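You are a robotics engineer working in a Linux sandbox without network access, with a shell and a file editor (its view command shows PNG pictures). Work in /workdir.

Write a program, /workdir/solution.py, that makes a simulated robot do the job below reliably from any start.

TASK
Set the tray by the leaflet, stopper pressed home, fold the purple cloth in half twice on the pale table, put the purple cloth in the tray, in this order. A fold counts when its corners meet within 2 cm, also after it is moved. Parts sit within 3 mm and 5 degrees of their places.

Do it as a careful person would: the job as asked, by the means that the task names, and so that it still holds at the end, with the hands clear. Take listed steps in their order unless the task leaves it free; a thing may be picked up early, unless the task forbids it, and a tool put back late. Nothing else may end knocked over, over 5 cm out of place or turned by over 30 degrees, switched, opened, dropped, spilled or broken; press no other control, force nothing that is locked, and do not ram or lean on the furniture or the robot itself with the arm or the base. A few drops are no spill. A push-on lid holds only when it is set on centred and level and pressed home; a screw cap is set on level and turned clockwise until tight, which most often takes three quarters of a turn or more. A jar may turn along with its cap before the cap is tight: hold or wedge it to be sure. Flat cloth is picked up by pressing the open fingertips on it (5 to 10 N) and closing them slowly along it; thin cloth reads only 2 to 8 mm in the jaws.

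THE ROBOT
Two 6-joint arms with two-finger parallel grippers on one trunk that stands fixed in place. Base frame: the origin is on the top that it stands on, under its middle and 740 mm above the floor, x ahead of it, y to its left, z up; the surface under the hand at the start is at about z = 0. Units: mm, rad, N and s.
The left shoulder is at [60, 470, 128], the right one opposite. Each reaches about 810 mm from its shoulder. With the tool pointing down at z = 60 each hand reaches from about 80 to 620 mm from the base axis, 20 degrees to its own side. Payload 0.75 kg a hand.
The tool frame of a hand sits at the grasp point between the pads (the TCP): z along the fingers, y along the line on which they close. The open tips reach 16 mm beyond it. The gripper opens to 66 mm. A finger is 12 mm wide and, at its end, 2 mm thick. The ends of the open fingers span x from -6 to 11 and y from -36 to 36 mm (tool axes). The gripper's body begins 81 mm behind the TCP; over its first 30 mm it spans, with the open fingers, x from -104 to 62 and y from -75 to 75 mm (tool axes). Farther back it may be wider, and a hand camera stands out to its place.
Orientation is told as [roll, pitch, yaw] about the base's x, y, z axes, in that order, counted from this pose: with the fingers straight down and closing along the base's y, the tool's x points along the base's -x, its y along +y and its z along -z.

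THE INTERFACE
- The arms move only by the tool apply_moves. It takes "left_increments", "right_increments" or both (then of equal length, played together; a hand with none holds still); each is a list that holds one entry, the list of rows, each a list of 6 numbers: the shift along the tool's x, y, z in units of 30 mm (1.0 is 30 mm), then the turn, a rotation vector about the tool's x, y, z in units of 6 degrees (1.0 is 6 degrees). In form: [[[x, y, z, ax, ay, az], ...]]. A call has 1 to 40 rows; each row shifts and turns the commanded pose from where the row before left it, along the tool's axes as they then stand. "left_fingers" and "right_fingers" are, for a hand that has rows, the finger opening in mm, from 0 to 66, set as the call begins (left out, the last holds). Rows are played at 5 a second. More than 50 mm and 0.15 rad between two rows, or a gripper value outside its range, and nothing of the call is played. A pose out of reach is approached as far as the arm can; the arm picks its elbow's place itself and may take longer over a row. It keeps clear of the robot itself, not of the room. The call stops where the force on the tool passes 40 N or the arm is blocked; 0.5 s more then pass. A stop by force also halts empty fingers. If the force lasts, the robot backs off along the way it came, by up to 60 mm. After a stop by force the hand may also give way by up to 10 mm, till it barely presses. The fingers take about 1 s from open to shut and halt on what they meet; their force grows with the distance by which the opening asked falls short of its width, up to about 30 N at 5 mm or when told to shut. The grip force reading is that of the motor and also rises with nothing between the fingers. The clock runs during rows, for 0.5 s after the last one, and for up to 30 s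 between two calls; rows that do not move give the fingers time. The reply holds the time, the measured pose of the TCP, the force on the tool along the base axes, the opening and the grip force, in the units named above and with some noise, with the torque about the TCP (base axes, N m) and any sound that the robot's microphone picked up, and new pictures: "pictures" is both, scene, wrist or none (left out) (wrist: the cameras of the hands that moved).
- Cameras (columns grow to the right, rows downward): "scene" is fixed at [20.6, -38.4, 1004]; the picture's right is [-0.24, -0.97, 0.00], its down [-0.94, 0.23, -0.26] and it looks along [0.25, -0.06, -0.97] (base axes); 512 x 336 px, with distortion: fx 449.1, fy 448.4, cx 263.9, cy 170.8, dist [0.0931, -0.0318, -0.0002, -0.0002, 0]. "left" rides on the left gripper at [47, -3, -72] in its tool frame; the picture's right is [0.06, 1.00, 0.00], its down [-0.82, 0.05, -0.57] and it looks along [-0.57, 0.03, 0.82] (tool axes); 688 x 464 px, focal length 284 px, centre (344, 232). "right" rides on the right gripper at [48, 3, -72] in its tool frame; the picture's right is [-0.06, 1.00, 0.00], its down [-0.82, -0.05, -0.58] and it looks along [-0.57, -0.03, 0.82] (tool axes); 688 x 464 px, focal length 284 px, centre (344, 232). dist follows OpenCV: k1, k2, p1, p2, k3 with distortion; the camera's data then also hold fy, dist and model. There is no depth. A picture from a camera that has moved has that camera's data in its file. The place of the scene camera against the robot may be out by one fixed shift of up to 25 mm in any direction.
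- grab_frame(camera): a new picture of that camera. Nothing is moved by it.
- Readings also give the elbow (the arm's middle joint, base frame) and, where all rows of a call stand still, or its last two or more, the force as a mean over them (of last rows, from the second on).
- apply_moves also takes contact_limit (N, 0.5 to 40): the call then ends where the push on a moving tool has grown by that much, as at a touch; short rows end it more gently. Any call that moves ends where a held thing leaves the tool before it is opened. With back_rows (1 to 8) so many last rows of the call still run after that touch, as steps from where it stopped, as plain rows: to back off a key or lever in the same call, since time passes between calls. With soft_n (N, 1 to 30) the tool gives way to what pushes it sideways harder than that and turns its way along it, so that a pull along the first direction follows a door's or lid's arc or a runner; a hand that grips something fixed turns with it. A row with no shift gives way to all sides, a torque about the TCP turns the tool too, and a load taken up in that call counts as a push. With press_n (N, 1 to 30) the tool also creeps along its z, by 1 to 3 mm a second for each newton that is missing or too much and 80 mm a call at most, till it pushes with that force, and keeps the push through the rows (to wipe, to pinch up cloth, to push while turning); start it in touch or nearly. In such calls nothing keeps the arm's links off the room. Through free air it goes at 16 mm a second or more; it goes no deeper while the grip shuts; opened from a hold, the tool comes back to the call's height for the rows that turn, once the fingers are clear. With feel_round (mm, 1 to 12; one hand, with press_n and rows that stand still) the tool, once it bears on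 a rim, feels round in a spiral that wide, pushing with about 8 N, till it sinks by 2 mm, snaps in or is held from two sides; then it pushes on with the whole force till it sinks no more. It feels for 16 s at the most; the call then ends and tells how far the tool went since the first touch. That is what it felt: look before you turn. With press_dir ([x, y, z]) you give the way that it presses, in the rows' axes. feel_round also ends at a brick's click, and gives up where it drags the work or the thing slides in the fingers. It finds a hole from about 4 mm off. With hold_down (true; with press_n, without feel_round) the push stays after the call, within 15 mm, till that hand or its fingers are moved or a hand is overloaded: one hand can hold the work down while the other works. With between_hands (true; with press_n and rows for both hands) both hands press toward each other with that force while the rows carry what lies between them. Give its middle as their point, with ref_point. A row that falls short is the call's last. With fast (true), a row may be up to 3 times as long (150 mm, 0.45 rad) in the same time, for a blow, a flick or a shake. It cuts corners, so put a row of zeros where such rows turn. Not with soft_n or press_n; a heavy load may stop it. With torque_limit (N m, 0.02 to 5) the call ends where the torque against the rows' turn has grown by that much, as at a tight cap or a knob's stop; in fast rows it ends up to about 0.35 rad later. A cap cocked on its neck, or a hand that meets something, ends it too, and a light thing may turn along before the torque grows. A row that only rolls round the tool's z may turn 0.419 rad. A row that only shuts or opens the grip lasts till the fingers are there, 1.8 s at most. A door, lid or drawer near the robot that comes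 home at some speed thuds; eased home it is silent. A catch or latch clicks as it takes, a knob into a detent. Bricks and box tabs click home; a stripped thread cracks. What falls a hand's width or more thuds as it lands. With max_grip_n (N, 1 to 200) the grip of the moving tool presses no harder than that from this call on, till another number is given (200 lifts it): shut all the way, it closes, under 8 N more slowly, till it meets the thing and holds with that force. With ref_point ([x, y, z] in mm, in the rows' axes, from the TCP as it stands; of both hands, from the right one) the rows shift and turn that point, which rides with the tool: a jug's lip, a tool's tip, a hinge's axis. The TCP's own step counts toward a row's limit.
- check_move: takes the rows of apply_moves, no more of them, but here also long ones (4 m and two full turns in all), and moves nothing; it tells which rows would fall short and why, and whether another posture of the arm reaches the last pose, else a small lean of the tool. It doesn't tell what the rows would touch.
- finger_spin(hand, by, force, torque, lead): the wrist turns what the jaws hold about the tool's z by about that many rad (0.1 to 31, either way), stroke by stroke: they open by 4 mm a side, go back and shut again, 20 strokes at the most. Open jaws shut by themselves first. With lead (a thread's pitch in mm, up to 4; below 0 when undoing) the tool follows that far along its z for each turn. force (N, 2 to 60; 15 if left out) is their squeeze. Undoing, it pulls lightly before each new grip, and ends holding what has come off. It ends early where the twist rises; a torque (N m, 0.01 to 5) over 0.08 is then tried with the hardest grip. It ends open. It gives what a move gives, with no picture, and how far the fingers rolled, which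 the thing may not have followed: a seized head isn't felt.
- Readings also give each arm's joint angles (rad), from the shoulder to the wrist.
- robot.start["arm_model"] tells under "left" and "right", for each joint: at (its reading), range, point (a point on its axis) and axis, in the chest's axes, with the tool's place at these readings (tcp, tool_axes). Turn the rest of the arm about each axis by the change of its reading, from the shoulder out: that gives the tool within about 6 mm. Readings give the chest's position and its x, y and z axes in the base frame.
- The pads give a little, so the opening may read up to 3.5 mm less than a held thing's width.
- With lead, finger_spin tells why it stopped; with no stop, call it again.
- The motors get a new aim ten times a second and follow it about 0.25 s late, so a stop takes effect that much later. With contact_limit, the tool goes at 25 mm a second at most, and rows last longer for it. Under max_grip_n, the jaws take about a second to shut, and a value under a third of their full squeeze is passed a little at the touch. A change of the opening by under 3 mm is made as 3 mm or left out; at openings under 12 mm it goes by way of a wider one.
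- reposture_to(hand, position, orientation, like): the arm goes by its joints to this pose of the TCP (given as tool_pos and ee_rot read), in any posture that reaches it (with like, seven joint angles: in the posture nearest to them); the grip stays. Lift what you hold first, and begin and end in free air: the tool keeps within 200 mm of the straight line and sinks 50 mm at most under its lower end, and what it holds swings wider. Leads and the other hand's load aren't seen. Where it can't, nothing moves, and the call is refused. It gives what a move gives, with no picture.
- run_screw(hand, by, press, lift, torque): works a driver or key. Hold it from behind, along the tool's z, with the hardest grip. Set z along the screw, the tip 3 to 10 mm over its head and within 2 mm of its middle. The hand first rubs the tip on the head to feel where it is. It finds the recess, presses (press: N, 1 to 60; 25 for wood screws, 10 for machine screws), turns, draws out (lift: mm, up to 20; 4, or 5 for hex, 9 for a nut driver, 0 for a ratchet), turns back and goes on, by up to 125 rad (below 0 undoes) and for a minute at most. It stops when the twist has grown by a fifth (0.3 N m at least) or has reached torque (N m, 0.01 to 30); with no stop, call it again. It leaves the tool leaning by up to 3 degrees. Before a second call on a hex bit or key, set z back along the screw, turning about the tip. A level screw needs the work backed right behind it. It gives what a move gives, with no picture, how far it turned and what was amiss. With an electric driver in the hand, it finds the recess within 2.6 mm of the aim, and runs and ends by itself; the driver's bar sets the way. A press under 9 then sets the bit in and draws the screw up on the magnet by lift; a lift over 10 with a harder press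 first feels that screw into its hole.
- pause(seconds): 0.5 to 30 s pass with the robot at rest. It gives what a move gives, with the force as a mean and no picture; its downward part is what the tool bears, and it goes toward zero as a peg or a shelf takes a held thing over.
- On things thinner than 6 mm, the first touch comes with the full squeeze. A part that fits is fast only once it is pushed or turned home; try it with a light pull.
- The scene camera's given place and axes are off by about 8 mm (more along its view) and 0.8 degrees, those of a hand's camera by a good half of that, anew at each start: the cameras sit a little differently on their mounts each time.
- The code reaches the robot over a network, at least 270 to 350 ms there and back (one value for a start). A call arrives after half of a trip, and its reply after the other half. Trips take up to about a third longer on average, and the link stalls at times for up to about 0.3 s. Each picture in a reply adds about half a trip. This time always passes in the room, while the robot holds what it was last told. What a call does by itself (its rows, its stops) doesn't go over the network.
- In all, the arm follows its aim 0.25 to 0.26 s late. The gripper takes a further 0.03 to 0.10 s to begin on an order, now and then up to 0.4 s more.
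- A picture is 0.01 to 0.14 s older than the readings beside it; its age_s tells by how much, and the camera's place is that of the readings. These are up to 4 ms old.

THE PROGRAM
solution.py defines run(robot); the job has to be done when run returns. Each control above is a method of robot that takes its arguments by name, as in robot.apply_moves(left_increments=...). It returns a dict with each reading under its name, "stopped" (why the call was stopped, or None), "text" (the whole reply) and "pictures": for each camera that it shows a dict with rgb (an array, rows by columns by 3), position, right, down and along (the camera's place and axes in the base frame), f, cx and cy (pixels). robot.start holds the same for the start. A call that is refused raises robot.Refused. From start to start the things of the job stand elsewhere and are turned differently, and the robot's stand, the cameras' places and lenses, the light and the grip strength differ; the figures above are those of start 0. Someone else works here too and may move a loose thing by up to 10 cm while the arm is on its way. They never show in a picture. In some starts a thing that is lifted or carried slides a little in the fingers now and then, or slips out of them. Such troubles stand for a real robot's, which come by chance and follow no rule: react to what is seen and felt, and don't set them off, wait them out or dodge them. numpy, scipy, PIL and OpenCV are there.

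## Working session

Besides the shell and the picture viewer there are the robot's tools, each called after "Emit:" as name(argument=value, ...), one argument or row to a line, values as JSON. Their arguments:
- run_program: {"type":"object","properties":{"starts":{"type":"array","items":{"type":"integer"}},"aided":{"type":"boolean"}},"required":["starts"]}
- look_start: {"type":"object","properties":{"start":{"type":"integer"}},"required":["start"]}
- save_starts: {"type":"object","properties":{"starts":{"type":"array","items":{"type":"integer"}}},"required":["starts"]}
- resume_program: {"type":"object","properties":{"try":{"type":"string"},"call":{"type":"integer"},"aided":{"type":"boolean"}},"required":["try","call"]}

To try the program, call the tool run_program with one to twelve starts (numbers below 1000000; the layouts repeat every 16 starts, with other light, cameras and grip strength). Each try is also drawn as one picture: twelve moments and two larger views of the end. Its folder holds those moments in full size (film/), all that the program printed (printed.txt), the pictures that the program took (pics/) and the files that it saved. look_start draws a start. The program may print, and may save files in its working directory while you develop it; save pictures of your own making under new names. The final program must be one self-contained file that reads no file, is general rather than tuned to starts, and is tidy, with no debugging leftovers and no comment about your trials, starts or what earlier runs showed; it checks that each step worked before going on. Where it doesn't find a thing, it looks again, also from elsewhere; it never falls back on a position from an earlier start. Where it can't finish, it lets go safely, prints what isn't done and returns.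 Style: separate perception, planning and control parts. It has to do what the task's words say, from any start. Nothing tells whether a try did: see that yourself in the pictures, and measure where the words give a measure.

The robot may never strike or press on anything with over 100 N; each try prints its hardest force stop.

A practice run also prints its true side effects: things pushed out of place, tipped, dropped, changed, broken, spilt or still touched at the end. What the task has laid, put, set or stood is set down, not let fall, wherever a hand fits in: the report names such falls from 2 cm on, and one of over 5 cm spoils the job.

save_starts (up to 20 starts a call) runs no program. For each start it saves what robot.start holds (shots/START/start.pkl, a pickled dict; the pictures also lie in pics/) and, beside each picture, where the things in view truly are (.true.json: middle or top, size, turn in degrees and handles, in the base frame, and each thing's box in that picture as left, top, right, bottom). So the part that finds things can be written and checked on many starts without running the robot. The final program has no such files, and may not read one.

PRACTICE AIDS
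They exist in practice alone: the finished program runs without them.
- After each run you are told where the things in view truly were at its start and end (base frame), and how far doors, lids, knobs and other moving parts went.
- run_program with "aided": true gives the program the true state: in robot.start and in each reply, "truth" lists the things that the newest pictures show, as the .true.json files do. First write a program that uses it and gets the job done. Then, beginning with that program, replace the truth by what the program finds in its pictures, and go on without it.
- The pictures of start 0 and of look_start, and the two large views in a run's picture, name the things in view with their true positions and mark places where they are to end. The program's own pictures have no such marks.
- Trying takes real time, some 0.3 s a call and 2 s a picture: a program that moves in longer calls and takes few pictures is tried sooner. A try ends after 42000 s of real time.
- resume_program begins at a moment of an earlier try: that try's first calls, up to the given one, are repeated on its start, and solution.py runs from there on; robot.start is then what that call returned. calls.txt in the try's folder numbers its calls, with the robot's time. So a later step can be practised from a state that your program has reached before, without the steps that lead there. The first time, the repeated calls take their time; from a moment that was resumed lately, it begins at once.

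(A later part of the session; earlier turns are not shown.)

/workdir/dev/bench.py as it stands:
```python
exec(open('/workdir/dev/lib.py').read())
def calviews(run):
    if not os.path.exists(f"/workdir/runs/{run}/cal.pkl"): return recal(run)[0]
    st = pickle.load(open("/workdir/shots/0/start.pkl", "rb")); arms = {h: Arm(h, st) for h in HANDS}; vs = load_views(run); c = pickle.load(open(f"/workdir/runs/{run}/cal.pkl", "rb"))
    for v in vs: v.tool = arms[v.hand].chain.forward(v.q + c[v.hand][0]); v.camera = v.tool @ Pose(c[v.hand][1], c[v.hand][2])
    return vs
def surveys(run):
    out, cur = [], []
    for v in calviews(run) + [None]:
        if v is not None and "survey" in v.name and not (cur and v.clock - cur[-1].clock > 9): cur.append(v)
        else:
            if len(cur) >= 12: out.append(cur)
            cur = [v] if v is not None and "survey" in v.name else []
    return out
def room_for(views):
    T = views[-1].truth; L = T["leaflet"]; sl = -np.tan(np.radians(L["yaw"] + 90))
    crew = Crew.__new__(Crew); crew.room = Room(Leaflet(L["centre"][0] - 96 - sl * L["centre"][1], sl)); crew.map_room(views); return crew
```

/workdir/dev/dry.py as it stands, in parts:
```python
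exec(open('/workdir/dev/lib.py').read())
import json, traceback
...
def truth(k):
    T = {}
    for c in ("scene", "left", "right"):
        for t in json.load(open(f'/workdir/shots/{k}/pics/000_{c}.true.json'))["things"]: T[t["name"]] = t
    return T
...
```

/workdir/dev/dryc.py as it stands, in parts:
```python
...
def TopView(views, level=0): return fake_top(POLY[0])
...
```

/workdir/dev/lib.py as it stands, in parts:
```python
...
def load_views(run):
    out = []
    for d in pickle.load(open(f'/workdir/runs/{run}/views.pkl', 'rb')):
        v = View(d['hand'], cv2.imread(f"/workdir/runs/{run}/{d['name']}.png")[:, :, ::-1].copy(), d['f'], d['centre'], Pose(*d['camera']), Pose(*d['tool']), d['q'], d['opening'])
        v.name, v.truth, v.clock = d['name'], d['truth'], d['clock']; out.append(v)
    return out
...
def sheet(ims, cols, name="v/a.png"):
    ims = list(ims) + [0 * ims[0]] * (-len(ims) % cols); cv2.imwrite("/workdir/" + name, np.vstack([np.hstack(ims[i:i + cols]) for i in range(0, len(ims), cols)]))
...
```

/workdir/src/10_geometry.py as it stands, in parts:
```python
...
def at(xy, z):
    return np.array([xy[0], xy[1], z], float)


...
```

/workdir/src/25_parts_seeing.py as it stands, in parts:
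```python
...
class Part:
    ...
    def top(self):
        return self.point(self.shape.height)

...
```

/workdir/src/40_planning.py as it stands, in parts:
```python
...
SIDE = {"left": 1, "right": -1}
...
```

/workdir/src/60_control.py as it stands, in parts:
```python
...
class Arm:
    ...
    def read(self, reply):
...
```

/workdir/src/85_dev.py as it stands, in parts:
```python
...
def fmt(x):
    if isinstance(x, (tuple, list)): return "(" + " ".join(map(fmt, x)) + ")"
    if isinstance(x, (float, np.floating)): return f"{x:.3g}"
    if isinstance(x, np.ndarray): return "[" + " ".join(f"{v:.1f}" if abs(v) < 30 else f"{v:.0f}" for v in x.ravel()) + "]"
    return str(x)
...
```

View /workdir/v/a.png

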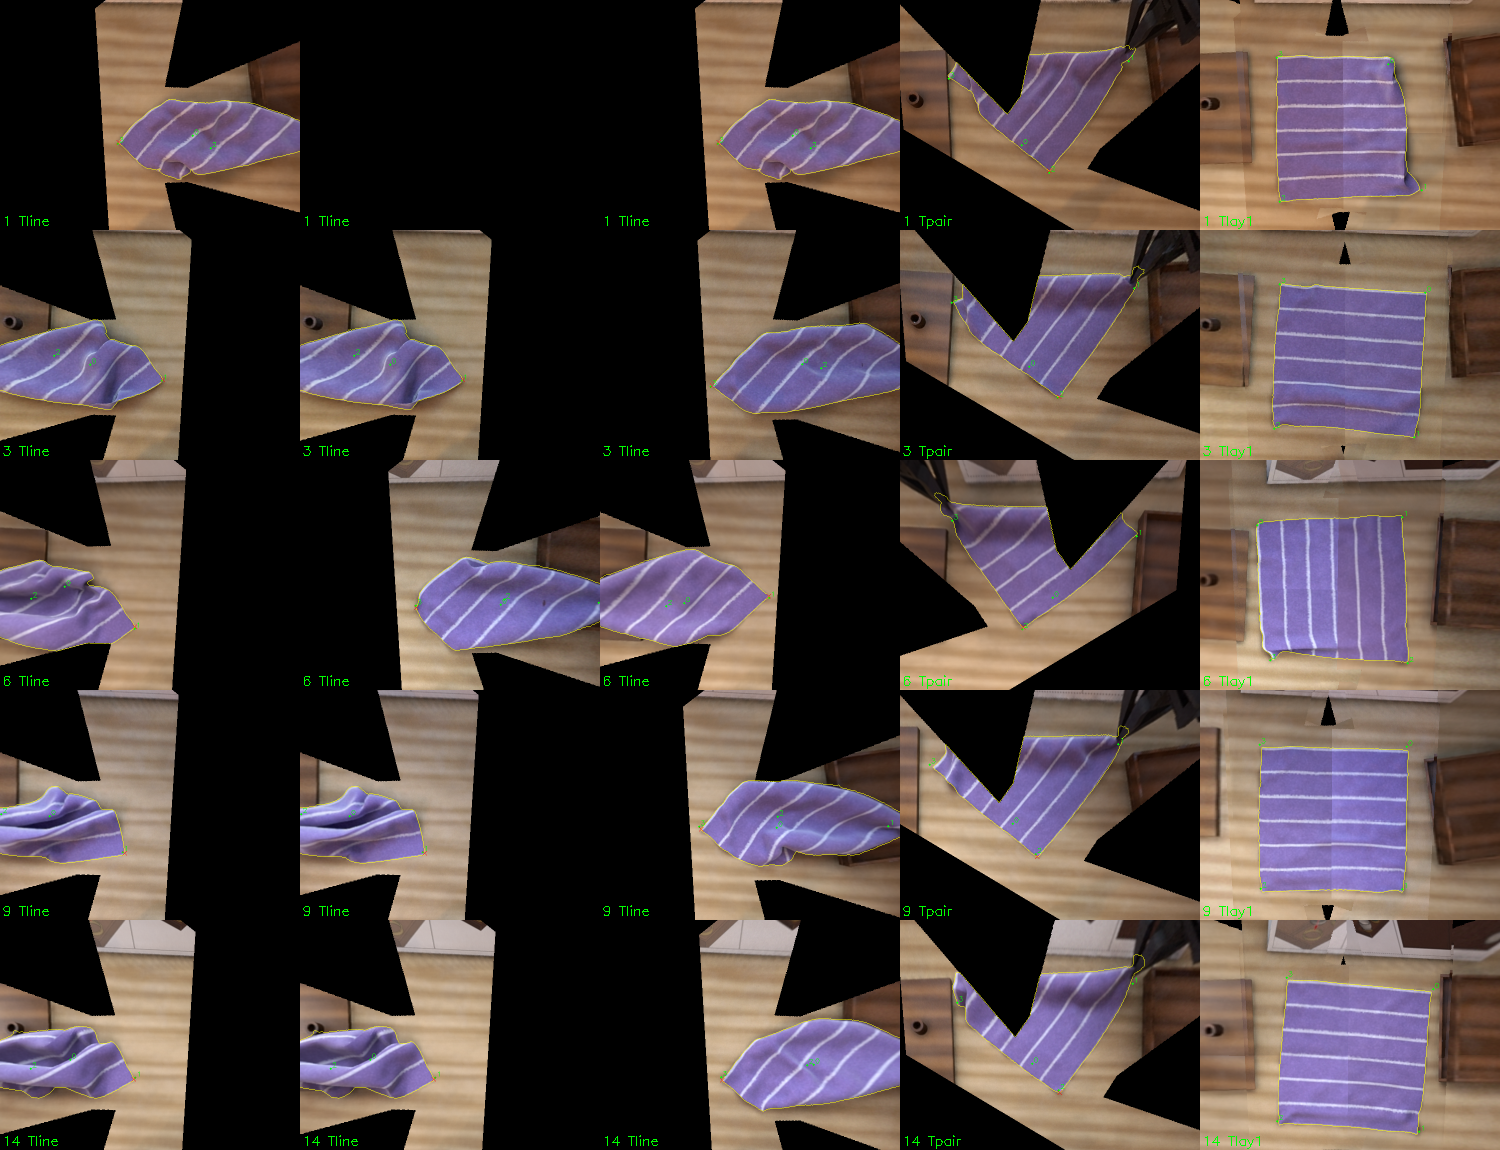

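```bash
cd /workdir && cat dev/lib.py | cut -c1-240 | head -60; cat dev/b3.py | cut -c1-260; sed -n 1,60p src/25_parts_seeing.py | head -5; grep -n "class Slab" -A32 src/25_parts_seeing.py
```

```text
import glob, pickle, sys
exec("".join(open(f).read() for f in sorted(glob.glob('/workdir/src/[0-8]*.py'))))
def load_views(run):
    out = []
    for d in pickle.load(open(f'/workdir/runs/{run}/views.pkl', 'rb')):
        v = View(d['hand'], cv2.imread(f"/workdir/runs/{run}/{d['name']}.png")[:, :, ::-1].copy(), d['f'], d['centre'], Pose(*d['camera']), Pose(*d['tool']), d['q'], d['opening'])
        v.name, v.truth, v.clock = d['name'], d['truth'], d['clock']; out.append(v)
    return out
def circle3(c, r, z, n=40): return np.array([[c[0] + r * np.cos(a), c[1] + r * np.sin(a), z] for a in np.linspace(0, 6.283, n)])
def rect3(t, z, key='centre'):
    a = np.radians(t['yaw']); u, w = along(a) * t['size'][0] / 2, along(a + np.pi / 2) * t['size'][1] / 2; c = np.array(t[key][:2])
    return np.array([at(c + i * u + j * w, z) for i, j in ((1, 1), (1, -1), (-1, -1), (-1, 1), (1, 1))])
def draw(v, curves, S=2, gamma=0.8, colour=(0, 255, 0)):
    im = (255 * (cv2.resize(v.rgb[:, :, ::-1], None, fx=S, fy=S, interpolation=cv2.INTER_CUBIC) / 255.) ** gamma).astype(np.uint8)
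    for c in curves:
        p = (v.project(c) + .5) * S - .5
        if len(p) == 1: cv2.circle(im, tuple(np.round(p[0]).astype(int)), 2, colour, -1)
        else: cv2.polylines(im, [np.round(p * 16).astype(np.int32)], False, colour, 1, cv2.LINE_AA, 4)
    return im
def recal(run):
    """views of a run, with poses from a fresh calibration on its survey"""
    st = pickle.load(open("/workdir/shots/0/start.pkl", "rb")); arms = {h: Arm(h, st) for h in HANDS}; vs = load_views(run); f = f"/workdir/runs/{run}/recal.pkl"
    if not os.path.exists(f):
        sv = [v for v in vs if "survey" in v.name]
        cal = Calibration(sv, {h: a.chain for h, a in arms.items()}, {h: [v.tool.inverse() @ v.camera for v in sv if v.hand == h][0] for h in HANDS}); cal.solve()
        pickle.dump(({h: (cal.result(h)[0], cal.result(h)[1].p, cal.result(h)[1].R) for h in HANDS}, cal.points), open(f, "wb"))
    c, pts = pickle.load(open(f, "rb"))
    for v in vs: v.tool = arms[v.hand].chain.forward(v.q + c[v.hand][0]); v.camera = v.tool @ Pose(*c[v.hand][1:])
    return vs, pts
def crop(v, P, half=45, S=5, curves=(), gamma=0.8):
    im = np.pad(draw(v, curves, S, gamma), ((half * S,) * 2, (half * S,) * 2, (0, 0))); c = np.clip(v.project(P), 0, (687, 463)).astype(int) * S
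    return im[c[1]:c[1] + 2 * half * S, c[0]:c[0] + 2 * half * S]
def sheet(ims, cols, name="v/a.png"):
    ims = list(ims) + [0 * ims[0]] * (-len(ims) % cols); cv2.imwrite("/workdir/" + name, np.vstack([np.hstack(ims[i:i + cols]) for i in range(0, len(ims), cols)]))
class Mock:
    """kinematic stand-in: follows rows exactly, shows the start pictures"""
    class Refused(Exception): pass
    def __init__(s, k=0):
        s.start = pickle.load(open(f"/workdir/shots/{k}/start.pkl", "rb")); s.arms = {h: Arm(h, s.start) for h in HANDS}; s.state = dict(s.start, text="", stopped=None)
        s.cmd = {h: a.chain.forward(a.command) for h, a in s.arms.items()}; s.rows = 0
    def apply_moves(s, **kw):
        for h, a in s.arms.items():
            for r in kw.get(h + "_increments", [[]])[0]:
                r = np.array(r); assert np.linalg.norm(r[:3]) * 30 <= 50 and np.linalg.norm(r[3:]) * np.radians(6) <= .15
                s.cmd[h] = s.cmd[h] @ Pose(r[:3] * 30, turn(r[3:] * np.radians(6))); s.rows += 1
                q = a.chain.inverse(s.cmd[h]); sag, fr = a.lag(q); a.q = np.clip(a.q, q - sag - fr, q - sag + fr)
            p = a.chain.forward(a.q); s.state[h + "_tool_pos"] = p.p; s.state[h + "_ee_rot"] = Rotation.from_matrix(p.R @ TOOL_DOWN).as_euler("xyz")
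            s.state[h + "_joint angles"] = np.insert(a.q, 2, 0); s.state[h + "_opening"] = max(2.0, kw.get(h + "_fingers", s.state[h + "_opening"]))
        return dict(s.state)
    def grab_frame(s, camera): return dict(s.state)
    def pause(s, seconds): return dict(s.state)
exec(open('/workdir/dev/bench.py').read())
for run in sys.argv[1:]:
    vs = [v for v in calviews(run) if "lay" in v.name]
    for i in range(0, len(vs), 4):
        top = TopView(vs[i:i+4]); t0=time.time(); r = top.rectangle((290, 290)); c, s = top.gaps(r)
        print(run, vs[i].name[5:9], fmt([r.centre, np.array(r.size[:2]), np.degrees(r.yaw), r.support, c, s]), np.array(vs[i+3].truth["purple cloth"]["own_corners"]).astype(int).tolist())
# =============================================================================
# Perception: the round parts, the tray, the board and the leaflet
# =============================================================================

TABLE_AREA = (30.0, 540.0, -600.0, 440.0)       # x from, x to, y from, y to
277:class Slab:
278-    """A flat rectangular thing on the table."""
279-    size: tuple
280-    centre: np.ndarray
281-    yaw: float
282-    support: float = 0.0
283-
284-    def point(self, u, v):
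285-        return self.centre + u * along(self.yaw) + v * along(self.yaw + np.pi / 2)
286-
287-    def local(self, points):
288-        return (points[..., :2] - self.centre) @ along(self.yaw + np.array([0, np.pi / 2])).T
289-
290-    def aside(self, points):
291-        """The distance of points from the slab, seen from above; negative within it."""
292-        beyond = np.abs(self.local(points)) - np.array(self.size[:2]) / 2
293-        return np.linalg.norm(np.maximum(beyond, 0), axis=-1) + np.minimum(beyond.max(-1), 0)
294-
295-    def distance(self, points):
296-        aside, above = self.aside(points), points[..., 2] - self.size[2]
297-        return np.where((aside > 0) & (above > 0), np.hypot(aside, above), np.maximum(aside, above))
298-
299-
300-def find_slab(views, size, centre, reach, yaws):
301-    """A rectangle of dark wood on the pale table, near `centre`."""
302-    half = np.array(size[:2]) / 2
303-    normals = np.repeat([(1, 0), (-1, 0), (0, 1), (0, -1)], 8, axis=0)
304-    border = (normals + normals[:, ::-1] * np.tile(np.linspace(-0.9, 0.9, 8), 4)[:, None]) * half
305-    xs, ys = (np.arange(c - reach - 200, c + reach + 200, 2.0) for c in centre)
306-    darkness = [2 * view.tints[0] - np.log(view.tints[2]) for view in views]
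307-    grid = at_level(lattice(xs, ys), 0.8 * size[2])
308-    steps = []
309-    for view, image in zip(views, darkness):
```

```bash
cd /workdir && cat > dev/b4.py <<'E'
exec(open('/workdir/dev/lib.py').read())
ims=[]
for run in sorted(glob.glob('runs/033_start*')):
    run=run[5:]; names=sorted(os.listdir('runs/'+run)); vs={v.name:v for v in load_views(run)}
    for n in names:
        if 'Tline' in n or 'Tpair' in n:
            k=int(n[1:4]); v=[v for m,v in vs.items() if int(m[1:4])==k-1][0]; top=TopView([v])
            tip=top.tip((-1,0) if 'pair' in n else (0,SIDE[v.hand]))
            spots=np.argwhere(top.cloth)+top.CORNER-tip; r=np.linalg.norm(spots,axis=1)
            ang=[np.degrees(((r<b)&(r>=a)).sum()/((b*b-a*a)/2)) for a,b in ((0,12),(12,25),(25,45),(45,70))]
            C=np.array(v.truth['purple cloth']['own_corners']); j=np.argmin(np.linalg.norm(C[:,:2]-tip,axis=1))
            print(len(ims),run[4:],n[5:10],np.round(ang),fmt(C[j]-at(tip,0)))
            c=(tip-top.CORNER).astype(int); im=cv2.resize(np.pad(top.rgb,((80,80),(80,80),(0,0)))[c[0]+10:c[0]+150,c[1]+10:c[1]+150][::-1,::-1,::-1],None,fx=1.4,fy=1.4); cv2.putText(im,str(len(ims)),(2,15),0,.5,(0,255,0)); ims.append(im)
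sheet(ims,7)
E
python3 dev/b4.py
```

```text
0 start1 Tline [109.  99.  98.  94.] [-2.5 2.0 6.0]
1 start1 Tpair [103.  93.  92.  93.] [-4.0 0.0 1.0]
2 start10 Tline [167. 136. 105.  89.] [-25.0 -40 3.0]
3 start10 Tline [117. 107.  95.  88.] [-2.5 -3.0 8.0]
4 start10 Tline [128. 107. 103.  99.] [-3.5 3.0 1.0]
5 start10 Tpair [126.  97. 101. 103.] [-6.0 -0.5 1.0]
6 start13 Tline [115.  93.  84.  80.] [-2.5 0.0 19.0]
7 start13 Tline [145.  62.  49.  58.] [-68 16.0 4.0]
8 start13 Tpair [88. 83. 77. 73.] [-33 9.0 3.0]
9 start14 Tline [124. 103.  97.  95.] [3.5 -3.0 2.0]
10 start14 Tline [108.  95.  94.  95.] [6.5 2.0 11.0]
11 start14 Tpair [120. 106. 100.  97.] [5.0 2.0 9.0]
12 start3 Tline [127. 101.  92.  88.] [-1.5 2.0 5.0]
13 start3 Tline [93. 89. 87. 86.] [-2.0 3.0 2.0]
14 start3 Tpair [119.  98.  95.  93.] [-2.0 3.0 6.0]
15 start4 Tline [139. 127. 133.  85.] [34 7.0 2.0]
16 start4 Tline [120. 104.  88.  77.] [-4.0 2.0 1.0]
17 start4 Tpair [112.  96.  93.  92.] [-5.0 0.5 1.0]
18 start6 Tline [119. 102.  97.  92.] [-4.0 0.0 2.0]
19 start6 Tline [146. 141. 135. 119.] [4.5 1.0 21.0]
20 start6 Tline [99. 86. 87. 86.] [-2.5 -1.0 2.0]
21 start6 Tpair [125. 103.  97.  96.] [-4.0 2.5 1.0]
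22 start9 Tline [123. 104.  96.  92.] [2.0 4.0 1.0]
23 start9 Tline [113.  94.  94.  94.] [5.5 4.0 9.0]
24 start9 Tpair [121. 101.  96.  94.] [5.0 3.0 3.0]
```

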